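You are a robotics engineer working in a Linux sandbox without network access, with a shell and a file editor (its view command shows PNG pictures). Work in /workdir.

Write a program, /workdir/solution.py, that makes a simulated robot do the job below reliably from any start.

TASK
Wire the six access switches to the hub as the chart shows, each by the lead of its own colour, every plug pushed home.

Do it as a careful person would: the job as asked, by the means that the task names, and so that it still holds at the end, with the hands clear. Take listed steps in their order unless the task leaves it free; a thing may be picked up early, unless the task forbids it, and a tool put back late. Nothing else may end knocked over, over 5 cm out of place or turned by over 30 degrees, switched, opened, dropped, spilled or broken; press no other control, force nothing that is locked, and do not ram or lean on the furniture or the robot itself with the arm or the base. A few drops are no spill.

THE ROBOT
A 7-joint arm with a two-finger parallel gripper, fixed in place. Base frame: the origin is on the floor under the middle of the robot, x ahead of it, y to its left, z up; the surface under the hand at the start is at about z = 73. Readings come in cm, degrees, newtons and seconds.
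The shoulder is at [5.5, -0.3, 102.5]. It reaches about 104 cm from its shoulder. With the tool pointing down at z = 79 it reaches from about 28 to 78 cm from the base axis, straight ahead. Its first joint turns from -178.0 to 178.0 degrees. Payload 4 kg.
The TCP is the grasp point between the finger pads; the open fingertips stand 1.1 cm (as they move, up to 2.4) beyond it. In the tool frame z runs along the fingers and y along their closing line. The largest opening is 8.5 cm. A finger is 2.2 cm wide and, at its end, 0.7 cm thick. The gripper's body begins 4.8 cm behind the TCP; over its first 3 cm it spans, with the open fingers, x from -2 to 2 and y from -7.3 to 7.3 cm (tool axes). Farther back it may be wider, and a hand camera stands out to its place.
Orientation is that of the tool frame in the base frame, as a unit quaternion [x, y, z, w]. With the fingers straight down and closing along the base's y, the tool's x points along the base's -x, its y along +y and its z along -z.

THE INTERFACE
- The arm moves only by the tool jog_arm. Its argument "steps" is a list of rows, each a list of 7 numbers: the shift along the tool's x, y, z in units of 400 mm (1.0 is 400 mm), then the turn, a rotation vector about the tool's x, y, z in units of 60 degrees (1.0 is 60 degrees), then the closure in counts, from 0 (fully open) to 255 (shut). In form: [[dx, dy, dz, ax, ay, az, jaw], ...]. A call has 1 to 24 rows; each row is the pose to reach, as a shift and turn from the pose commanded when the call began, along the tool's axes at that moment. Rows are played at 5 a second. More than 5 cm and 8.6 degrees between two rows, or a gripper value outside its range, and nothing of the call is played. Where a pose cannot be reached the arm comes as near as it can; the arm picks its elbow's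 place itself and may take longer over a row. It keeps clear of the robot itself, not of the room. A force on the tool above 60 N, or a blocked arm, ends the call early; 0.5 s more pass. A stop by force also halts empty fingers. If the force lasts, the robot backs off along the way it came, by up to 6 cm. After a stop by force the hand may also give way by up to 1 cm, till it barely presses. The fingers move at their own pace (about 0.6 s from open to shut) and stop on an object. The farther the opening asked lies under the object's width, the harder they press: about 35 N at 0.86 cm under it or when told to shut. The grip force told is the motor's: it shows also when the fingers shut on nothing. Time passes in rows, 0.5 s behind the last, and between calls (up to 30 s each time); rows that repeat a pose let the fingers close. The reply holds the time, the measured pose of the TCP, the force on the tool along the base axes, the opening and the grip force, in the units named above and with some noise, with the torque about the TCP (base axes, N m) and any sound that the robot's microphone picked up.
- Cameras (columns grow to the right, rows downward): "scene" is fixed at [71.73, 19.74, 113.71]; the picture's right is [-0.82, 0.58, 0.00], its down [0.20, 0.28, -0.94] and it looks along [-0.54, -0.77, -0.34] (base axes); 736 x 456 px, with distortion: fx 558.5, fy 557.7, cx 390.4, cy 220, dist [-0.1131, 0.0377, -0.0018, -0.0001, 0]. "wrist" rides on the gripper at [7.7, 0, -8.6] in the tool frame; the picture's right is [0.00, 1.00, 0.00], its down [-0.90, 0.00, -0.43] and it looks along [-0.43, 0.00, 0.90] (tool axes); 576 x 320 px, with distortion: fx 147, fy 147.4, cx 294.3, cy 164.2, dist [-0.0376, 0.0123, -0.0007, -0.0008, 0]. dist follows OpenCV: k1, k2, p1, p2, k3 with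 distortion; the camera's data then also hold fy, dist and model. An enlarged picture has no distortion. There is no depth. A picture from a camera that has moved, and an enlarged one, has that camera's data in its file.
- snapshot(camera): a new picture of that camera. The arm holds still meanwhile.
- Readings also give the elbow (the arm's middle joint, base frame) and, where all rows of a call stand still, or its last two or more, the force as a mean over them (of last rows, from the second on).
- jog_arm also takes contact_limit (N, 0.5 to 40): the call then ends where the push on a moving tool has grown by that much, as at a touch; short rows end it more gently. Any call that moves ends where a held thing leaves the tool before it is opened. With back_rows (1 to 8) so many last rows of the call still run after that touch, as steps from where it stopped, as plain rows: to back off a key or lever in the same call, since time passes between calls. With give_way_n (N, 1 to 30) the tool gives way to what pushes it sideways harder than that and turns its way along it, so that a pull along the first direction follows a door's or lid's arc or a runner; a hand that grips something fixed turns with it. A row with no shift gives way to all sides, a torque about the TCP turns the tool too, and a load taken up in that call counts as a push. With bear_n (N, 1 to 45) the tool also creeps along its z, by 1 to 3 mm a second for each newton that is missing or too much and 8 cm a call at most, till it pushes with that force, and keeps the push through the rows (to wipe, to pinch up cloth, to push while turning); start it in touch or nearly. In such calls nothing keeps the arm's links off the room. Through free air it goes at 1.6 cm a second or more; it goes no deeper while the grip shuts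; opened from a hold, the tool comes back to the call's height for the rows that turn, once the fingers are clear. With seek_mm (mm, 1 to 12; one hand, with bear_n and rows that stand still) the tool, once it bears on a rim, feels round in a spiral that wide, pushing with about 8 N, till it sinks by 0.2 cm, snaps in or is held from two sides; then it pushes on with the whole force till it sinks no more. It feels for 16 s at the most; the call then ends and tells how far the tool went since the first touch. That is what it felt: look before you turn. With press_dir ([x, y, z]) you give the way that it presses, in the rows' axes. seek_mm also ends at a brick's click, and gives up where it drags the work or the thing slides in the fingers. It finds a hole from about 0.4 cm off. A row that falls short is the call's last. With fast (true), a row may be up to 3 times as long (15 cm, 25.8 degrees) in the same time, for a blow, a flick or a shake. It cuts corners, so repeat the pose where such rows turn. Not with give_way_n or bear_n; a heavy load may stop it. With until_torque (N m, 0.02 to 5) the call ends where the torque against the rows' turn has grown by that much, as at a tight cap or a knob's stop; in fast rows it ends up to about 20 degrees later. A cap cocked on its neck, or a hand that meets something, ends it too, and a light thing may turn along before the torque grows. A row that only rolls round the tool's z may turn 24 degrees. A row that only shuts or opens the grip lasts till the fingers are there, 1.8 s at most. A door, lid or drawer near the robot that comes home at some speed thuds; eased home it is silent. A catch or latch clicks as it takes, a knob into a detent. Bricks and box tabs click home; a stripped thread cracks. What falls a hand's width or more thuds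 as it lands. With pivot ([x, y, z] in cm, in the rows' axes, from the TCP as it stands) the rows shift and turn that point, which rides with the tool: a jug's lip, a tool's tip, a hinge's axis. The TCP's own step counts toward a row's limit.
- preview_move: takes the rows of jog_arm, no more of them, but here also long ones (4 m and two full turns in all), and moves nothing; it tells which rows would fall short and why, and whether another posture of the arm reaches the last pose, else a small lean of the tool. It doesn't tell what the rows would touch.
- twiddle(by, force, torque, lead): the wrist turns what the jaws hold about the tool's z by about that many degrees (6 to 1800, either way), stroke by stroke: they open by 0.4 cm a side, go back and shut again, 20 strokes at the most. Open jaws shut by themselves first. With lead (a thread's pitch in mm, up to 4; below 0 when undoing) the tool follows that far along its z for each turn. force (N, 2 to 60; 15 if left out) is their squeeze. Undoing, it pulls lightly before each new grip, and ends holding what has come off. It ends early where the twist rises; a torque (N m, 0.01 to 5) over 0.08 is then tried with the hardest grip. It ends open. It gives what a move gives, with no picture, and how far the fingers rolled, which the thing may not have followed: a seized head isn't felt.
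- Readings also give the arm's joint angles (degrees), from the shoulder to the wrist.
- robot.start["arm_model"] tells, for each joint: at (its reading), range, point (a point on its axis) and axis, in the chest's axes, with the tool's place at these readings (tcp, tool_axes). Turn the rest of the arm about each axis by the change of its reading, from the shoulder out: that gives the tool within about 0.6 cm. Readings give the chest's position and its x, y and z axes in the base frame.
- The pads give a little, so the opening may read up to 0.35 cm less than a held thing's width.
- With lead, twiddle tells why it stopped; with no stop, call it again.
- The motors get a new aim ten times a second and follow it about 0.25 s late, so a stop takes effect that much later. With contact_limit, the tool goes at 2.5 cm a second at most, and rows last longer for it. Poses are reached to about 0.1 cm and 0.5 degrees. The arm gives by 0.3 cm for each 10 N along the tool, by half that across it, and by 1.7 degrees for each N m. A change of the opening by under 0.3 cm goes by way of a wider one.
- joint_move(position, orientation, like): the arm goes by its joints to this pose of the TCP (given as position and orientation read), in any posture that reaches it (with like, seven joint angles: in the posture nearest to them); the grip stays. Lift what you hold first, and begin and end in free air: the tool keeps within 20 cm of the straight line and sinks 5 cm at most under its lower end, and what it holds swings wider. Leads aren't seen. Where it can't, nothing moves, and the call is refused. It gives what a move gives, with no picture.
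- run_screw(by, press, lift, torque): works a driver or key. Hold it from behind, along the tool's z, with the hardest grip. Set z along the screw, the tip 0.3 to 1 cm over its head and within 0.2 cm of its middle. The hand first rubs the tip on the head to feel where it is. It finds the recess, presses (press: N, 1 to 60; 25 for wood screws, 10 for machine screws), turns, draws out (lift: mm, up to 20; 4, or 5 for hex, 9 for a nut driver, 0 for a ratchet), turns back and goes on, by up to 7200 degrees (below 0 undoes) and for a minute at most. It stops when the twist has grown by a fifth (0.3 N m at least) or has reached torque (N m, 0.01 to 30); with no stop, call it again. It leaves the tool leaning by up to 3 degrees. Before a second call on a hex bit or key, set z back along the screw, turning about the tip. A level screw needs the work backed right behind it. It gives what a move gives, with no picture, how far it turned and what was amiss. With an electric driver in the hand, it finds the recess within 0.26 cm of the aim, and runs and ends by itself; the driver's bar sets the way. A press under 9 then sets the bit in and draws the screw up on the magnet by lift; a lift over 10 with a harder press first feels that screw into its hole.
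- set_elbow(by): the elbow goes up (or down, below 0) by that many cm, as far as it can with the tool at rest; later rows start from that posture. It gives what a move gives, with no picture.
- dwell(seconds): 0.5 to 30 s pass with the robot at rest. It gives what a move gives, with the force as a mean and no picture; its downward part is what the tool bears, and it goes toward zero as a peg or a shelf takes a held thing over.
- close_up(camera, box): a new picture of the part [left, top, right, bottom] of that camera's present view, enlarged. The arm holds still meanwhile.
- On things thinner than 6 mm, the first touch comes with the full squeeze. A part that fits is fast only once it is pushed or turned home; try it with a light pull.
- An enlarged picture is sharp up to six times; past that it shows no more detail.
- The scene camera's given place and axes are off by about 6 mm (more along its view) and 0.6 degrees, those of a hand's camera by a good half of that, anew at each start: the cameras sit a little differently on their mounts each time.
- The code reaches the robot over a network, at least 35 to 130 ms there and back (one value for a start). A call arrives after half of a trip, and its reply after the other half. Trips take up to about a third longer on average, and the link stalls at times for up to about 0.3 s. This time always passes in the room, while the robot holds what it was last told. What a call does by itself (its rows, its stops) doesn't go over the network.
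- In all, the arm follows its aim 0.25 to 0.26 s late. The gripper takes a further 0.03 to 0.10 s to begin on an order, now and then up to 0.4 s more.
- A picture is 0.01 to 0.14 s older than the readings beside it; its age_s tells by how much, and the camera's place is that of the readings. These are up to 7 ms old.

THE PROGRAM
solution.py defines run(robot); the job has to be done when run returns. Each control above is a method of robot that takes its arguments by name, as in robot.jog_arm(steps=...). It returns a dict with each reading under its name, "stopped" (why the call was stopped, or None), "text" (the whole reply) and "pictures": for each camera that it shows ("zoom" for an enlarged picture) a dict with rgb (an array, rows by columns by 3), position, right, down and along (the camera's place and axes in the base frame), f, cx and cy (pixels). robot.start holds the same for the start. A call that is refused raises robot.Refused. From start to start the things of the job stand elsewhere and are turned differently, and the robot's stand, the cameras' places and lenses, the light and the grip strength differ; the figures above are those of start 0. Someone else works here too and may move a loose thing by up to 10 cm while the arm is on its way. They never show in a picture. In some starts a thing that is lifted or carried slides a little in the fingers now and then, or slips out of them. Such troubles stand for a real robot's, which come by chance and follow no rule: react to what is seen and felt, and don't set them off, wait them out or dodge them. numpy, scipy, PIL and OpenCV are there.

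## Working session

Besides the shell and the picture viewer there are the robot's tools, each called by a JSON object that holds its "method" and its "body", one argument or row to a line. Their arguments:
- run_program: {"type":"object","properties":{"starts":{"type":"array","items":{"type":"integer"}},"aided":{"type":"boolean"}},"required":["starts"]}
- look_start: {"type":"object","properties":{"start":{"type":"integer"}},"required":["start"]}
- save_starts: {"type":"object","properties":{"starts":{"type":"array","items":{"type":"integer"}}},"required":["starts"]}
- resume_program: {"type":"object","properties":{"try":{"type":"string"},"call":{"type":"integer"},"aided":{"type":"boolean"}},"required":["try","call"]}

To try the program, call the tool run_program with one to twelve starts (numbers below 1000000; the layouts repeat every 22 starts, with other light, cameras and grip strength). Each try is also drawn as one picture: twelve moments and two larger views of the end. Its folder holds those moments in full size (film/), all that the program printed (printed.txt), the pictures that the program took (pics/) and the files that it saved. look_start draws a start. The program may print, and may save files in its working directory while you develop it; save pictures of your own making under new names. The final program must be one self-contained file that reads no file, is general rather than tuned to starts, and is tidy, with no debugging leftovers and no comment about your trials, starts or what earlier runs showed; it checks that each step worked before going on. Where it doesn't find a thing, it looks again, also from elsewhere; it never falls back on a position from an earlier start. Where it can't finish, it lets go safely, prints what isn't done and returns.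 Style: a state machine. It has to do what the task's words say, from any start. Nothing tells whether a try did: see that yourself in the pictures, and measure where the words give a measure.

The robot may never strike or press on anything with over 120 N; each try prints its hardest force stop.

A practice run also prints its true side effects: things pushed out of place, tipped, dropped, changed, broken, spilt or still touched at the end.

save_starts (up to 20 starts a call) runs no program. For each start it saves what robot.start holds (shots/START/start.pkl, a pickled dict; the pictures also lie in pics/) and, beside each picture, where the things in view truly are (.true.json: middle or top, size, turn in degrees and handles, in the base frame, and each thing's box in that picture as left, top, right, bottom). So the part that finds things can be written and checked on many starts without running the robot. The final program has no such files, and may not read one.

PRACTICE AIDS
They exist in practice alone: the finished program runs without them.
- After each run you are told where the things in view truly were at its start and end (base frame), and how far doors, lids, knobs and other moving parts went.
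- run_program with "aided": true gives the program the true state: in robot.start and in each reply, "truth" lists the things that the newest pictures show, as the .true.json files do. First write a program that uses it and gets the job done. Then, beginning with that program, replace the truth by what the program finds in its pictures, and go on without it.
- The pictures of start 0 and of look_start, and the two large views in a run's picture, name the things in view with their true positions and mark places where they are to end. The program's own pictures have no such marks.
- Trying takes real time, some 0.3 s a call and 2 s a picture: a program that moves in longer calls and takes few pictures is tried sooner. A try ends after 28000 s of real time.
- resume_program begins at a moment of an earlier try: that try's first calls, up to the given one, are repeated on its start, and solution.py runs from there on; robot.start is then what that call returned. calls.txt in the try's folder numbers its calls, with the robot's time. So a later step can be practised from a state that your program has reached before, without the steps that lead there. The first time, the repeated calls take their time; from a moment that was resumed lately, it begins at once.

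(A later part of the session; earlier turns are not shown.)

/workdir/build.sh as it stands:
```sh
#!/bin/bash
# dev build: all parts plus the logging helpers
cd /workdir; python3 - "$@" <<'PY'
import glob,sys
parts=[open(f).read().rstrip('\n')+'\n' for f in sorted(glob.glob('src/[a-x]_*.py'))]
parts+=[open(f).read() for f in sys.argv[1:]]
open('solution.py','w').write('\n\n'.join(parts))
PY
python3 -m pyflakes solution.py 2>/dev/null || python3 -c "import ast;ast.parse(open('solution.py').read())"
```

```bash
cd /workdir && sed -n 292,432p src/g_job.py
```

```text
        ends = self.leads.lines[colour][[0, -1]] if anchor is None else [anchor]
        other_end = max(ends, key=lambda end: np.linalg.norm(end - taken_at.place))
        return plan_laying(self.arm, self.room, held, held.carried_to(taken_at), other_end, anchor is not None)

    def options_for(self, colour):
        """What might be done next with a lead, the likeliest first: rows of penalty, state, plug and socket.

        The end towards its switch goes first, since the other way round the cable curls about the hub's plug.  An end
        that can't be taken for plugging is shifted; so is one that is astray, or that would be dragged into the chart.
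        The last resort is to pull a plug out again.
        """
        sockets, outward = self.open_sockets(colour), self.outward(colour)
        plugs = sorted(self.loose_plugs(colour)[:len(sockets)], key=lambda plug: -plug.middle @ outward)
        if len(plugs) < len(sockets) and plugs and (plugs[0].middle - self.room.cables[colour].mean(0)) @ outward < 0:
            plugs.insert(0, None)
        first, second = [*plugs, None, None][:2]
        if self.is_caught(colour):
            return [(15, State.FREE, None, None)]
        if second and self.chart.is_behind(second.middle):
            return [(2.5, State.PICK, second, None), (3, State.PINCH, second, None), (8, State.PICK, first, sockets[0])]
        if first and self.chart.is_behind(first.middle):
            second = None
        shifts = [(2.5, State.PICK, first, None), (3, State.PINCH, first, None)]
        if self.is_astray(colour):
            return [*shifts, (7, State.PICK, second, None)]
        if self.setbacks["refused", sockets[0]] and self.blocker(sockets[0]) is not None:
            return [(0, State.UNPLUG, None, self.blocker(sockets[0])), (4, State.PICK, first, sockets[0])]
        return [(0, State.PICK, first, sockets[0]), *shifts, (8, State.PICK, second, sockets[-1]),
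                *((9, State.UNPLUG, None, index) for index, own in self.plugged.items() if own == colour)]

    def outward(self, colour):
        """The direction in which the end of a lead lies that is to be taken first."""
        bench = self.bench
        return -bench.away if self.is_astray(colour) else np.sign(bench.local(bench.sockets[6 + colour])[0]) * bench.across

    def moves_for(self, colour, budget):
        """The options for a lead that can be carried out for less than `budget`: cost, state, plug, socket, grasp."""
        arm, room, moves = self.arm, self.room, []
        for penalty, state, plug, socket in self.options_for(colour):
            if penalty >= min([budget, *(move[0] for move in moves)]):
                break
            if state is State.UNPLUG:
                grasp = self.setbacks["unplug", socket] < 2 and best_berth(arm, room, socket, self.plugged[socket])
            elif state is State.FREE:
                grasp = self.setbacks["free"] < 8 and plan_freeing(arm, room, colour)
            elif state is State.PINCH:
                grasp = plan_pinch(arm, room, colour, self.cable_from(colour, plug), self.anchor(colour), self.tried)
            else:
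                grasp = plug and self.plan_pick(room, plug, socket)
                penalty += 1.5 * sum(np.linalg.norm(plug.middle - place) < 1 for place in self.tried) if grasp else 0
            log("  move", COLOURS[colour], penalty, state.name, plug and state is State.PICK and (self.bench.local(plug.middle).round(1), round(wrap(heading(plug.way) - heading(self.bench.across))), round(plug.pitch)), grasp and (round(float(grasp.width), 1), round(float(grasp.cost), 2), round(float(overhang(grasp.held)), 1)))
            if grasp and (socket is not None or state is State.FREE or self.plan_put_down(colour, grasp.pose, grasp.held)):
                moves.append((penalty + grasp.cost, state, plug, socket, grasp))
        return moves

    def cable_from(self, colour, plug):
        """The line of a lead's cable from this plug on; with no plug, from the end that is to be taken next."""
        points, line, anchor = self.room.cables[colour], self.leads.lines[colour], self.anchor(colour)
        if plug:
            return trace_cable(points[distance_to_segment(points, plug.face, plug.tail) > 1.0], plug.tail)
        if anchor is not None:
            return trace_cable(points, anchor)[::-1]
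        return line if (line[0] - line[-1]) @ self.outward(colour) > 0 else line[::-1]

    # ------------------------------------------------------------ taking a plug

    def setback(self, why, weight=1):
        print(f"{COLOURS[self.colour]} lead: {why}")
        self.setbacks[self.colour] += weight

    def steer(self, pose, point, tolerance):
        """Goes to a pose, and trims it till this point of the tool frame is where it should be."""
        arm = self.arm
        arm.go(pose, step=1.5)
        for _ in range(10):
            miss = pose.to_base(point) - arm.pose.to_base(point)
            if np.linalg.norm(miss * [1, 1, 0.4]) < tolerance:
                return True
            arm.go(arm.pose.shifted(0.8 * miss) if arm.pose.is_near(pose, 1, 0.8) else pose)
        return np.linalg.norm(miss) < 3 * tolerance

    def look_closely(self, plug, grasp):
        """Two close views of a plug, from either side of it and above the leads; None if the hand can't get there."""
        arm, room = self.arm, self.room
        for height in (8, 11, 14, 18, 22):
            back = max((height + 13) * np.tan(np.radians(grasp.pose.tilt - 29)) - 4, 4)
            over = grasp.pose.shifted(height * UP - back * level(grasp.pose.yaw))
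            poses = [over.shifted(aside * level(over.yaw + 90)) for aside in (-7, -3.5, 0, 3.5, 7)]
            poses = [pose for pose in poses if arm.strain(pose, grasp.pose) < 1
                     and room.hand_clearance([pose], grasp.width) > 0.8]
            if room.brush([*poses, grasp.pose.shifted(height * UP)], grasp.width) < 0.1:
                break
        poses = sorted(poses[:1] + poses[-1:], key=lambda pose: np.linalg.norm(pose.place - arm.pose.place))
        views = []
        for pose in poses or [grasp.pose.shifted(height * UP)]:
            if not (arm.go(pose) if views else self.travel(pose, *poses, grasp.pose)):
                return None
            views.append(arm.close_up(box_around([plug.face, plug.tail], 2.3)))
        log("look", height, len(poses), arm.joints.round())
        return views

    def take(self, grasp):
        """Brings the open fingers down on a lead and shuts them; False if something is in their way."""
        arm = self.arm
        self.checked.clear()
        if abs(arm.width - grasp.width) > 0.15:
            arm.grip(grasp.width)
        arm.go(grasp.pose.shifted((arm.pose.place[2] - grasp.pose.place[2]) * UP), grasp.pose.shifted(3 * UP), step=2.5)
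        if self.steer(grasp.pose.shifted(1.3 * UP), FINGER_CORNER, 0.1):
            arm.go(arm.pose.shifted((grasp.pose.place[2] - arm.pose.place[2] - 0.03) * UP), step=0.3, limit=3)
        log("down", (arm.pose.place - grasp.pose.place).round(2), "w", arm.width, round(grasp.width, 1), arm.force, bool(arm.reply["stopped"]))
        if arm.pose.place[2] > grasp.pose.place[2] + 0.25:
            self.setback("something is in the fingers' way")
            return False
        arm.grip(0)
        return True

    def lift(self, grasp):
        self.grasp, self.held = grasp, grasp.held
        self.arm.go(self.arm.pose.shifted(4 * UP), step=1)

    def back_off(self, width):
        """Opens the fingers and draws them back."""
        arm = self.arm
        arm.grip(width)
        arm.go(arm.pose.shifted(4 * UP), step=1)
        self.withdraw()
        return State.SURVEY

    def pick(self):
        arm, table_z = self.arm, self.bench.table_z
        self.tried.append(self.plug.middle)
        arm.grip(self.grasp.width)
        views = self.look_closely(self.plug, self.grasp)
        plug = views and fit_loose_plug(views, self.plug)
        if plug: log("refit", (plug.middle - self.plug.middle).round(2), "z", round(plug.middle[2] - table_z, 2), "pitch", round(plug.pitch, 1), "yaw", round(wrap(heading(plug.way) - heading(self.plug.way)), 1), "fit", round(plug.score, 2))  # dev
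        if not plug or plug.score < 0.55:
            self.setback("the plug is not where it was seen")
            return State.SURVEY
        room = self.room.with_cables(cables_near(views, plug.middle, table_z))
        grasp = self.plan_pick(room, settled(plug, table_z, 0.13), self.socket)
```

```bash
cd /workdir && cat src/f_room.py
```

```text
# ---------------------------------------------------------------- room for the hand

def hand_balls(width):
    """Balls that fill the hand and its mouth: centres in the tool frame, radii, and which are fingertips."""
    half = width / 2
    finger = [(x, half + 0.35, z, 0.35) for x in (0.28, 0.82) for z in (2.1, 1.6, 1.05, 0.5)]
    finger += [(0.55, half + 0.7, -0.2, 0.7), (0.55, half + 0.75, -1.2, 0.75), (0.6, half + 1.2, -2.0, 0.85),
               (1.1, 0.7 * half + 0.9, -3.5, 1.0), (1.1, 0.4 * half + 1.2, -5.2, 1.0), (0.4, 4.6, -7.3, 1.5)]
    finger += [(0.4, y, z, 0.9) for y, z in np.linspace((half + 2.4, -2.7), (5.5 + 0.25 * half, -6.4), 5)]
    balls = [(sx * x, sy * y, z, r) for x, y, z, r in finger for sx in (-1, 1) for sy in (-1, 1)]
    balls += [(0, y, -7.4, 2.2) for y in (-2.4, 0, 2.4)] + [(0, 0, z, 3.9) for z in (-11.5, -14)]
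    balls += [(0, 0, z, 4.9) for z in range(-17, -38, -4)] + [(8, 0, -9.7, 2.0), (5.5, 0, -11, 1.3)]
    balls += [(-4.1, y, z, 1.6) for y in (-1.3, 0, 1.3) for z in (-9.7, -11.4)]
    balls += [(6, y, -15.5, 2.4) for y in (-3, 0, 3)] + [(x, 0, z, 0.5) for x in (-0.5, 0.5) for z in (1.2, 0, -1.2, -2.4)]
    balls = np.array(balls, float)
    return balls[:, :3], balls[:, 3], balls[:, 3] < 0.5


def box_distance(points, low, high):
    return np.linalg.norm(np.maximum(np.maximum(np.subtract(low, points), np.subtract(points, high)), 0), axis=-1)


def post_distance(points, top, radius):
    offset = points - top
    return np.hypot(np.maximum(np.hypot(offset[..., 0], offset[..., 1]) - radius, 0), np.maximum(offset[..., 2], 0))


class Room:
    """What the hand has to keep off: the firm things, and the leads, which give way."""

    def __init__(self, bench, chart, taken, cables):
        self.bench, self.chart, self.taken, self.cables = bench, chart, taken, cables
        self.trees = [cKDTree(points) for points in cables]
        self.top = max([bench.table_z, *(np.sort(points[:, 2])[-5] for points in cables if len(points) > 5)])

    def with_cables(self, cables):
        return Room(self.bench, self.chart, self.taken, [np.vstack(both) for both in zip(self.cables, cables)])

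    def without_flat_cables(self):
        return Room(self.bench, self.chart, self.taken,
                    [points[points[:, 2] > self.bench.table_z + 1.2] for points in self.cables])

    def clearance(self, points, but=None):
        """Distance to the hub, the switches, the chart and the standing plugs but the one in socket `but`."""
        bench = self.bench
        local = bench.local(points)
        folded = np.concatenate([np.abs(local[..., :1]), local[..., 1:]], -1)
        distances = [self.chart.clearance(points) - 0.4, box_distance(local, *HUB_BOX), box_distance(folded, *HUB_FEET)]
        for cap, socket in zip(bench.caps, bench.local(bench.sockets[6:])):
            distances.append(post_distance(points, cap, CAP_RADIUS + 0.5))
            distances.append(box_distance(local - socket, *BLOCK_BOX))
        for index in self.taken - {but}:
            top = bench.sockets[index] + (BARREL_LENGTH + RELIEF_LENGTH) * UP
            distances.append(post_distance(points, top, BARREL_RADIUS))
        return np.min(distances, 0)

    def hand_clearance(self, poses, width, but=None):
        """The least gap between hand and firm things; the fingertips may come nearer, and touch the table."""
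        centres, radii, tips = hand_balls(width)
        points = np.array([pose.to_base(centres) for pose in poses])
        gaps = self.clearance(points, but) - radii + 0.2 * tips
        return min(gaps.min(), (points[..., 2] - radii)[:, ~tips].min() - self.bench.table_z)

    def lead_distance(self, points, but=None):
        return np.min([tree.query(points, distance_upper_bound=8)[0].clip(max=8)
                       for colour, tree in enumerate(self.trees) if colour != but], 0)

    def brush(self, poses, width, but=None):
        """How deep the hand dips into leads other than the one of colour `but`, summed over these poses."""
        centres, radii, _ = hand_balls(width)
        points = np.array([pose.to_base(centres) for pose in poses])
        return np.maximum(radii - self.lead_distance(points, but), 0).max(1).sum()

    def pinch_gap(self, pose, width, but):
        """The gap between other leads and the space that the fingertips sweep as they shut."""
        span = np.linspace(-width / 2 - 0.7, width / 2 + 0.7, 13)
        points = [(x, y, z) for x in np.linspace(-1.05, 1.05, 6) for y in span for z in (2.35, 1.9, 1.4, 0.9)]
        return self.lead_distance(pose.to_base(points), but).min()

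    def snare_gap(self, pose, width, but):
        """The gap between other leads and the way down of the fingers' mouth: what crosses that gets caught."""
        mouth = pose.to_base([(0, y, FINGER_CORNER[2]) for y in np.linspace(-width / 2, width / 2, 5)])
        return self.lead_distance(mouth + np.arange(2, 24, 0.5)[:, None, None] * UP, but).min()


# ---------------------------------------------------------------- planning

def plan_route(arm, chart, goal, posture, height):
    """Poses with their postures that lead up to `height`, across and down to a goal, keeping off the chart."""
    centres, radii, _ = hand_balls(arm.width)

    def misses(joints, even, place):
        pose = arm.hand_at(joints)
        points = pose.to_base(centres)
        crowding = [height - 3 - (points[:, 2] - radii).min(),
                    2.5 - (chart.clearance(points) - radii).min() if chart else 0,
                    (pose.tilt - 65) / 10, *(np.abs(joints) - JOINT_LIMITS) / 2]
        return np.r_[pose.place - place, (joints - even) / 8, 3 * np.maximum(crowding, 0)]

    count = int(max(np.linalg.norm(goal.place - arm.pose.place) / 16, np.abs(posture - arm.joints).max() / 35)) + 1
    route = []
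    for even, place in zip(np.linspace(arm.joints, posture, count + 1), np.linspace(arm.pose.place, goal.place, count + 1)):
        joints = least_squares(misses, even, args=(even, np.r_[place[:2], max(place[2], height)]), ftol=1e-3).x
        route.append((arm.hand_at(joints), joints))
    return [step for step in route if not step[0].is_near(arm.pose, 2, 6) and not step[0].is_near(goal, 2, 6)] \
        + [(goal, posture)]


@dataclass
class Grasp:
    """A pose of the hand, its opening, how hard it is to get there, and the plug as it will sit in the tool frame."""
    pose: Pose
    width: float
    cost: float
    held: Plug = None


def tip_corner(tilt):
    """The fingertips' lower corner in the tool frame."""
    return FINGER_CORNER * [np.clip(tilt / 20, -1, 1), 1, 1]


def nominal_hold(colour, angle, behind):
    """A plug in the tool frame at `angle` to the fingers, whose corner is `behind` its face and flush with its side."""
    way = turn(LEFT, angle) @ UP
    return Plug(colour, FINGER_CORNER + behind * way + BARREL_RADIUS * np.cross(LEFT, way), way)


def opening(skew, play):
    """How wide the fingers open to come down skew on a plug."""
    return (2 * BARREL_RADIUS + 2.2 * abs(np.sin(np.radians(skew)))) / np.cos(np.radians(skew)) + play


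def reach_cost(arm, room, pose, width, colour):
    """What it takes to bring the open fingers down to a pose on a lead; inf if they can't get there."""
    descent = [pose.shifted(height * UP) for height in (0, 1.5, 4, 8)]
    gap = room.pinch_gap(pose, width, colour)
    if gap < 0.18:
        return np.inf
    strain, firm = arm.strain(descent[0], descent[-1]), room.hand_clearance(descent, width)
    snare = room.snare_gap(pose, width, colour)
    if strain >= 1 or firm < 0.3 or snare < 0.5:
        return np.inf
    return 2 * strain ** 2 + max(0.8 - firm, 0) + 8 * max(0.5 - gap, 0) + 2 * max(1.2 - snare, 0) \
        + 0.3 * room.brush(descent, width, colour)


def plan_grasp(arm, room, plug, holds):
    """The best way to take a loose plug so that it can be plugged in, or None.

    `holds` gives a cost for each angle between plug and fingers.  These may come `skew` to the plug, as they turn it
    into line when they shut.
    """
    def choice_cost(choice):
        skew, angle, behind, play = choice
        return abs(skew) / 20 + holds[angle] + abs(behind - 2.1) + 0.6 * (1.4 - play)

    best = None
    for choice in sorted(product((0, 12, -12, 24, -24, 36, -36), holds, (2.1, 1.8, 2.35), (1.4, 0.9, 0.55)),
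                         key=choice_cost):
        if best and choice_cost(choice) > best.cost - 0.1:
            break
        skew, angle, behind, play = choice
        tilt = 90 + plug.pitch - angle
        width = opening(skew, play)
        held = nominal_hold(plug.colour, angle, behind)
        pose = Pose.holding(held.at(-behind), plug.at(-behind), heading(plug.way) + skew, tilt)
        pose = pose.shifted(max(room.bench.table_z - pose.to_base(tip_corner(tilt))[2], 0) * UP)
        cost = choice_cost(choice) + reach_cost(arm, room, pose, width, plug.colour)
        if cost < (best.cost if best else np.inf):
            best = Grasp(pose, width, cost, held)
    return best


def plan_shallow_grasp(arm, room, plug):
    """The best way to shift a plug with the fingertips, or None.

    They keep above the cables that lie beside it, unless the hand has to lean towards the shoulder to reach it.
    """
    table_z, above, best = room.bench.table_z, room.without_flat_cables(), None
    for lean, skew, behind, play, flip in product((0, 13), (0, 15, -15, 30, -30, 45, -45), (1.4, 0.7, 2.1), (1.2, 0.6),
                                                  (0, 180)):
        cost = lean / 10 + abs(skew) / 20 + abs(behind - 1.4) + 0.6 * (1.2 - play) + flip / 360
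        if best and cost > best.cost - 0.1:
            continue
        middle = plug.at(-behind)
        tips = np.r_[middle[:2], max(middle[2] - BARREL_RADIUS, table_z + 2 * CABLE_RADIUS)]
        axes = turn(level(heading(middle - arm.shoulder) - 90), lean) @ tool_axes(heading(plug.way) + skew + flip, 0)
        pose, width = Pose(tips - axes @ tip_corner(0), axes), opening(skew, play)
        cost += reach_cost(arm, room if lean else above, pose, width, plug.colour)
        if cost < (best.cost if best else np.inf):
            way = level(heading(plug.way) + skew)
            best = Grasp(pose, width, cost, Plug(plug.colour, middle + behind * way, way).seen_from(pose))
    return best


def on_fingertips(place, axes, height):
    """The shut hand with these axes over a place, with its lowest corner at this height."""
    return Pose(np.r_[place[:2], height + np.abs(axes[2, :2]) @ [1.1, 0.9]] - axes @ tip_corner(0), axes)


def winding_stroke(arm, room, grasp, home):
    """Poses that fold a caught cable towards the chart's corner, poses that wind it there, and the cm that this gains.

    The cable stays straight, as its slack would push the chart.  The fingers lean off the card, bear on its side, take
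    it back to where the chart `home` stood, and turn as far as the wrist does.  Where that gains nothing, they only
    fold the cable.  Places are complex numbers here: outward and forward from where the cable goes in.
    """
    chart, start = room.chart, grasp.pose
    crossing = chart.crossing(room.cables[grasp.held.colour])
    side = chart.side_of(crossing)
    first, bearing, last = (np.array([start.to_base(tip_corner(0)), chart.corner(side), home.corner(side)]) - crossing) \
        @ (side * chart.across + 1j * chart.forward) + [0, BEARING, BEARING]
    last = bearing + (last - bearing) / max(abs(last - bearing) / 2, 1)
    stretched = max(overhang(grasp.held) - np.angle(first) / 2.5, bearing.real) + 1.5j
    pointing = 0.27 * side * chart.across - 0.49 * chart.forward - UP
    lean = Rotation.align_vectors([pointing], [start.axes[:, 2]])[0].as_rotvec()
    folded = max(85 - side * wrap(heading(start.axes @ grasp.held.way) - heading(-chart.forward)), 30)
    taut = folded + max((stretched - bearing).real / WINDING_RATE, 50)

    def pose_at(angle, place, share=1.0):
        axes = Rotation.from_rotvec(share * lean).as_matrix() @ start.axes @ turn(UP, -side * angle)
        return on_fingertips(crossing + place.real * side * chart.across + place.imag * chart.forward, axes,
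                             room.bench.table_z + 0.05 + np.sin(np.pi * share))

    fold = [pose_at(share * folded, first * (stretched / first) ** share, share)
            for share in np.linspace(0, 1, int(folded / 10) + 1)]
    wind = [pose_at(angle, np.interp(angle, (folded, taut, taut + 70), (stretched, bearing, last)))
            for angle in np.arange(folded + 10, 360, 10)]
    while fold and arm.strain(start, *fold, *wind) >= 1:
        (wind or fold).pop()
    gain = WINDING_RATE * (folded + 10 * len(wind) - taut)
    return (fold, wind, gain) if gain > 1 else (fold[:-2], [], 0)


def unwinding(room, start, angle):
    """Poses that unwind a cable that was wound by this angle, drawing it away from the chart's corner."""
    chart = room.chart
    side, tips = chart.side_of(start.place), start.to_base(tip_corner(0))
    shift = (WINDING_RATE * angle + 2.5) * unit(side * chart.across + 1.5 * chart.forward)
    return [on_fingertips(tips + share * shift, start.axes @ turn(UP, side * share * (angle + 30)), room.bench.table_z + 0.3)
            for share in np.linspace(0, 1, angle // 10 + 4)]


def plan_freeing(arm, room, colour):
    """The best way to pinch a caught cable in front of the chart for winding it out, or None."""
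    chart, points, best = room.chart, room.cables[colour], None
    crossing = chart.crossing(points)
    line = trace_cable(points[~chart.is_behind(points)], crossing)
    lengths = lengths_along(np.vstack([crossing - CABLE_RADIUS * UP, line]))[1:]
    slacks = lengths - np.linalg.norm(chart.corner(chart.side_of(crossing)) - crossing) - BEARING.real - 1
    for index in np.flatnonzero((slacks[1:-1] > -0.5) & (slacks[1:-1] < 8)) + 1:
        point, way = line[index], unit(line[index - 1] - line[index + 1])
        corner = np.r_[point[:2], max(point[2] - 1.2, room.bench.table_z)]
        for skew, tilt, width, flip in product((0, 25, -25, 45, -45), (0, 12, 24, -12, -24), (2.2, 1.3), (0, 180)):
            cost = abs(slacks[index]) / 4 + abs(skew) / 45 + abs(tilt) / 20 + 0.5 * (2.2 - width)
            if best and cost > best.cost - 0.1:
                continue
            pose = Pose.holding(tip_corner(5 * tilt), corner, heading(way) + skew + flip, tilt)
            grasp = Grasp(pose, width + abs(skew) / 30, cost, held_cable(colour, pose, heading(way) + skew, lengths[index]))
            grasp.cost += reach_cost(arm, room, pose, grasp.width, colour)
            if grasp.cost < (best.cost if best else np.inf):
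                fold, wind, gain = winding_stroke(arm, room, grasp, chart)
                grasp.cost += 0.7 * max(4.5 - gain, 0)
                log("  freeing", round(slacks[index], 1), skew, tilt, width, flip, round(grasp.cost, 2), round(gain, 1), len(fold), len(wind))
                if len(fold + wind) > 5 and (best is None or grasp.cost < best.cost):
                    best = grasp
    return best


def held_cable(colour, pose, yaw, length):
    """In the tool frame, a plug at the end of a cable that leaves the fingertips level, in this direction."""
    face = pose.to_base(tip_corner(0)) + 0.2 * UP + (length + RELIEF_LENGTH + BARREL_LENGTH) * level(yaw)
    return Plug(colour, face, level(yaw)).seen_from(pose)


def plan_pinch(arm, room, colour, line, anchor, tried):
    """The best way to take a lead by its cable near the start of `line`, or None; `tried` are places to shun.

    Cable that the line doesn't account for is taken to hang beyond its start.
    """
    if len(line) < 3:
        return None
    lengths = lengths_along(line)
    reaches = np.zeros(len(line)) if anchor is None else np.linalg.norm(line - anchor, axis=1)
    unseen = max(CABLE_LENGTH - reaches.min() - lengths[-1 if anchor is None else reaches.argmin()] - 2, 0)
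    best = None
    for index in range(1, min(len(line) - 1, 22)):
        point, way = line[index], unit(line[index - 1] - line[index + 1])
        beyond = min(lengths[index] + unseen, CABLE_LENGTH - reaches[index] - 3)
        if abs(way[2]) > 0.75 or room.clearance(point) < 0.3 or beyond > CABLE_LENGTH - 16:
            continue
        base = lengths[index] / 5 + 3 * sum(np.linalg.norm(point - place) < 2 for place in tried)
        for skew, tilt, width, flip in product((0, 25, -25, 45, -45), (25, 45, 0, -25), (2.2, 1.3), (0, 180)):
            cost = base + abs(skew) / 30 + abs(tilt - 25) / 60 + 0.5 * (2.2 - width) + flip / 360
            if best and cost > best.cost - 0.1:
                continue
            width += abs(skew) / 30
            corner = np.r_[point[:2], max(point[2] - 0.9, room.bench.table_z)]
            pose = Pose.holding(tip_corner(tilt), corner, heading(way) + skew + flip, tilt)
            cost += reach_cost(arm, room, pose, width, colour)
            if cost < (best.cost if best else np.inf):
                along = level(heading(way) + skew)
                face = corner + 0.4 * UP + (beyond + RELIEF_LENGTH + BARREL_LENGTH) * along
                best = Grasp(pose, width, cost, Plug(colour, face, along).seen_from(pose))
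    return best


def overhang(held):
    """The length of cable between the fingers and a held lead's plug."""
    return (held.tail - tip_corner(0)) @ held.way


def plan_laying(arm, room, held, now, other_end, anchored):
    """Where to lay a held end of a lead, whose plug lies as `now`, so that it is easy to take again, or None.

    The cable is stiff and pushes the plug along unless it lies nearly stretched; an anchored one must not go taut.
    A free end that is not behind the row is dragged there.
    """
    bench, beyond = room.bench, overhang(held)
    stretch = CABLE_LENGTH + (20 if bench.local(other_end)[1] < 2 else 0)
    tilt = float(np.clip(wrap(90 * np.sign(held.way[0]) - np.degrees(np.arctan2(held.way[0], held.way[2]))), -30, 50))
    options = []
    for across, away, lean in product(range(-39, 40, 3), range(8, 27, 2), range(0, 181, 20)):
        way = level(heading(bench.across) + lean)
        plug = Plug(held.colour, bench.point(across, away, BARREL_RADIUS) + way * BARREL_LENGTH / 2, way)
        fingers = plug.tail - beyond * way
        if bench.local(fingers)[1] < 6:
            continue
        span, bend = np.linalg.norm(plug.tail - other_end), abs(wrap(heading(plug.tail - other_end) - heading(way)))
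        cost = np.linalg.norm(plug.middle - now.middle) / 20 + abs(away - 14) / 12 + 1 - way[:2] @ now.way[:2]
        if not anchored:
            options.append((cost + abs(way @ bench.away) + bend / 60 + max(stretch - span, 0) / 4, plug))
        elif np.linalg.norm(fingers - other_end) < CABLE_LENGTH - beyond - 6:
            options.append((cost + bend / 20 + abs(CABLE_LENGTH - 10 - span) / 3, plug))
    if not options:
        return None
    spines = np.array([plug.at(np.arange(-5.0, 3.0)) for _, plug in options])
    space = np.minimum(room.lead_distance(spines, held.colour), room.clearance(spines) - 1).min(1)
    costs = np.array([cost for cost, _ in options]) + 2 * np.maximum(2.5 - space, 0)
    for plug in (options[index][1] for index in costs.argsort()[:80]):
        pose = Pose.holding(held.middle, plug.middle, heading(plug.way) + (180 if held.way[0] < 0 else 0), tilt)
        lowest = pose.to_base([tip_corner(tilt), held.face, held.at(-BARREL_LENGTH)])[:, 2] \
            - [0, BARREL_RADIUS, BARREL_RADIUS]
        pose = pose.shifted((bench.table_z - lowest.min()) * UP)
        if reach_cost(arm, room, pose, 3.0, held.colour) < 2:
            grasp = plan_grasp(arm, room, plug, HOLDS)
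            if grasp and grasp.cost < 2:
                return pose
    return None


def plugging_pose(socket, held, yaw):
    """The hand that has the plug `held` (in the tool frame) upright and home in the socket."""
    axes = tool_axes(yaw, -np.degrees(np.arctan2(held.way[0], held.way[2])))
    axes = turn(level(yaw), np.degrees(np.arcsin(held.way[1]))) @ axes
    return Pose(socket - axes @ held.face, axes)


def stand_off(bench, berth):
    """Where the hand waits before it brings a plug to its socket, pushing other leads aside."""
    return berth.shifted(2.5 * bench.away + (PIN_LENGTH + 2.5) * UP)


def plan_plugging(arm, room, index, held):
    """The best pose of the hand for a plug that is home in a socket, or None.

    The hand leans away from the robot if it can, which tips the cable towards the robot, off the loose leads.
    """
    best = None
    for lean in sorted(range(-180, 180, 10), key=abs):
        cost = (lean / (50 if index < 6 else 75)) ** 2
        if best and cost > best.cost:
            break
        pose = plugging_pose(room.bench.sockets[index], held, heading(room.bench.away) + lean)
        sweep = [stand_off(room.bench, pose), pose, pose.shifted(2 * UP), pose.backed(2), pose.backed(5)]
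        firm, strain = room.hand_clearance(sweep, RELEASE_WIDTH, but=index), arm.strain(*sweep)
        if firm > 0.3 and strain < 1:
            cost += 2 * strain ** 2 + max(1.0 - firm, 0) + 0.25 * room.brush(sweep, RELEASE_WIDTH, held.colour)
            if best is None or cost < best.cost:
                best = Grasp(pose, RELEASE_WIDTH, cost, held)
    return best


def plan_berths(arm, room, index, colour):
    """For each angle of hold with which a plug can go into this socket, the best pose of the hand."""
    berths = {angle: plan_plugging(arm, room, index, nominal_hold(colour, angle, 2.1)) for angle in HOLDS}
    return {angle: berth for angle, berth in berths.items() if berth}


def best_berth(arm, room, index, colour):
    """The best way to take hold of the plug that stands in a socket, or None."""
    return min(plan_berths(arm, room, index, colour).values(), key=lambda berth: berth.cost, default=None)


def hold_costs(berths):
    """What each angle of hold costs more than the best of them."""
    costs = {angle: HOLDS[angle] + berth.cost for angle, berth in berths.items()}
    return {angle: cost - min(costs.values()) for angle, cost in costs.items()}
```

```bash
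cd /workdir && cat src/d_chart.py src/x_dev.py; ls runs | tail -20
```

```text
# ---------------------------------------------------------------- the chart

class Chart:
    """The leaning card: where it stands, and which hub socket it gives each colour."""

    def __init__(self, foot, yaw, lean=CHART_LEAN):
        self.foot, self.across = np.asarray(foot, float), level(yaw)
        self.upward = turn(self.across, -lean) @ UP
        self.normal, self.forward = np.cross(self.across, self.upward), np.cross(self.across, UP)
        self.wiring = None

    def point(self, across, up):
        return self.foot + np.multiply.outer(across, self.across) + np.multiply.outer(up, self.upward)

    def marks(self):
        """The middle of each row's disc and the end of its line, from the top row down."""
        heights = CHART_TOP_ROW - CHART_PITCH * np.arange(6)
        return np.stack([self.point(np.full(6, x), heights) for x in (CHART_DISC_X, CHART_LINE_END_X)], 1)

    def side_of(self, point):
        return np.sign((point - self.foot) @ self.across)

    def is_behind(self, point):
        """Whether a point lies behind the line of the card's lower edge."""
        return (point - self.foot) @ self.forward < 0.3

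    def corner(self, side):
        return self.point(side * CHART_WIDTH / 2, 0)

    def crossing(self, points):
        """The place where a cable touches the card's lower edge, or None."""
        across, ahead = np.array([self.across, self.forward]) @ (points - self.foot).T
        gaps = np.where(np.abs(across) < CHART_WIDTH / 2 + 0.3, np.abs(ahead), np.inf)
        nearest = [index for index in gaps.argsort()[:10] if gaps[index] < 0.5]
        return self.point(np.median(across[nearest]), 0) if len(nearest) > 3 else None

    def has_moved(self, before, now):
        """Whether two pictures of a fixed camera show the card's colours in other places; some may be hidden."""
        face = Sheet(self.foot, self.across, self.upward, np.array([-0.5, 0.5]) * CHART_WIDTH, (0, CHART_HEIGHT), 0.3)
        before, now = (view.lookup(view.labels, face.grid(), -1) for view in (before, now))
        log("chart match", np.sum((before == now) & (now >= 0)), np.sum(before >= 0), np.sum(now >= 0))
        return np.sum((before == now) & (now >= 0)) < 0.4 * min(np.sum(before >= 0), np.sum(now >= 0)) - 30

    def clearance(self, points):
        """Distance to the card, with the space behind it counted as part of it."""
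        offset = np.asarray(points) - self.foot
        front = offset @ self.normal
        outside = [np.abs(offset @ self.across) - CHART_WIDTH / 2, offset @ self.upward - CHART_HEIGHT,
                   np.maximum(front, -front - 16)]
        return np.linalg.norm(np.maximum(outside, 0), axis=0) + np.minimum(np.max(outside, 0), 0)

    def numeral_scores(self, view, row):
        """How well the numeral in a row's box matches each of 1 to 6."""
        middle = self.point(CHART_BOX_X, CHART_TOP_ROW - CHART_PITCH * row)
        sheet = Sheet(middle, self.across, -self.upward, (-1.6, 1.6), (-1.9, 1.9), 0.1)
        ink = -view.sample(sheet.grid()).astype(np.float32).mean(2)
        scores = []
        for glyph in NUMERALS:
            pattern = np.array([[mark == "#" for mark in line] for line in glyph.split()], np.float32)
            pattern = cv2.GaussianBlur(cv2.resize(pattern, None, fx=2, fy=2), (0, 0), 0.7)
            scores.append(cv2.matchTemplate(ink, pattern, cv2.TM_CCOEFF_NORMED).max())
        return scores


def chart_rows(view):
    """For each colour seen as a disc with a line to its right: the pixels of the disc and of the line's end."""
    rows = {}
    for colour in range(len(COLOURS)):
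        mask = cv2.morphologyEx((view.labels == colour).astype(np.uint8), cv2.MORPH_CLOSE, np.ones((1, 7), np.uint8))
        count, parts, stats, _ = cv2.connectedComponentsWithStats(mask)
        for part in sorted(range(1, count), key=lambda k: -stats[k, cv2.CC_STAT_WIDTH])[:6]:
            shape = (parts == part).astype(np.uint8)
            depth = cv2.distanceTransform(shape, cv2.DIST_L2, 5)
            middle = np.argwhere(depth > 0.6 * depth.max()).mean(0)[::-1]
            pixels = np.argwhere(shape)[:, ::-1]
            end = pixels[pixels[:, 0] == pixels[:, 0].max()].mean(0)
            if depth.max() > 4 and 7 < (end[0] - middle[0]) / depth.max() < 24 \
                    and middle[0] - pixels[:, 0].min() < 2.5 * depth.max() and len(pixels) < 16 * depth.max() ** 2:
                rows[colour] = (middle, end)
                break
    return rows


def read_chart(view, bench):
    """The chart as this picture shows it, or None if it can't be read for certain."""
    rows = chart_rows(view)
    if len(rows) < len(COLOURS):
        return None
    colours = sorted(rows, key=lambda colour: rows[colour][0][1])
    pixels = np.array([rows[colour] for colour in colours])

    def misses(x):
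        return (view.project(Chart(x[:3], *x[3:]).marks()) - pixels).ravel() / view.scale(start[:3])

    start = np.r_[bench.point(0, 32, CHART_FOOT), heading(bench.across), CHART_LEAN]
    fit = least_squares(lambda x: np.r_[misses(x) / 0.15, (x - start)[[2, 4]] / [0.3, 1]], start, loss="soft_l1")
    if np.median(np.abs(misses(fit.x))) > 0.3:
        return None
    chart = Chart(fit.x[:3], *fit.x[3:])
    scores = np.array([chart.numeral_scores(view, row) for row in range(6)])
    numerals = linear_sum_assignment(-scores)[1]
    if scores[np.arange(6), numerals].min() < 0.6 or np.sum(scores.argmax(1) == numerals) < 5:
        return None
    chart.wiring = {colour: int(numeral) for colour, numeral in zip(colours, numerals)}
    return chart
import pickle, time
np.set_printoptions(precision=3, suppress=True, linewidth=250)
_LOG = []
_N = [0]
_T0 = time.time()
def log(*a):
    _LOG.append(" ".join(str(x) for x in a))
    with open("log.txt", "a") as f: f.write(_LOG[-1] + "\n")
_print = print
def print(*a):
    log("PRINT", *a); _print(*a)
def clock(arm): return f"t={arm.reply.get('clock')} real={time.time()-_T0:.0f}"
def keep_survey(job, views):
    _N[0] += 1
    log("survey", _N[0])
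    pickle.dump(dict(home=dict(job.plugged), views=[dict(jpg=cv2.imencode('.png', v.rgb[:, :, ::-1])[1], position=v.told_place, right=v.told_axes[0], down=v.told_axes[1], along=v.told_axes[2], f=v.focal[0], cx=v.centre[0], cy=v.centre[1]) for v in views]), open(f"survey{_N[0]:02d}.pkl", "wb"))
def film(job, tag):
    b = job.bench
    z = zoom_on(job.robot, "scene", job.scene, [b.point(x, y, z) for x in (-36, 36) for y in (-8, 22) for z in (0, 16)])
    cv2.imwrite(f"f{_N[0]:02d}_{tag}.png", z["rgb"][:, :, ::-1])

def log_hold(arm, guess, plug):
    if plug is None: return log("hold", None, "w", arm.width)
    change, normal = plug.at(PIN_LENGTH) - guess.at(PIN_LENGTH), np.cross(arm.pose.axes[:, 1], guess.way)
    log("hold", "tip", np.round([change @ guess.way, change @ normal, change @ arm.pose.axes[:, 1]], 2), "tilt", np.degrees([plug.way @ normal, plug.way @ arm.pose.axes[:, 1]]).round(1), "fit", round(plug.score, 2), "w", arm.width)

def peek(job, tag):
    ch = job.chart_home
    z = zoom_on(job.robot, "scene", job.scene, [ch.point(x, 0) + y * ch.forward + h * UP for x in (10, 33) for y in (-5, 6) for h in (-1, 4)])
    cv2.imwrite(f"p_{job.setbacks['free']}{tag}.png", z["rgb"][:, :, ::-1])
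022_start3
022_start37
022_start8
023_start128
023_start20
023_start24
023_start9
024_start18
025_start18
026_start18
027_start18
028_start18
029_start18
030_start18
031_start24
032_start24
033_start18
034_start18
035_start128
036_start128
```

```bash
cd /workdir && ./build.sh && mkdir -p old/v8 && cp src/*.py old/v8/ && wc -l solution.py
```

```text
2213 solution.py
```

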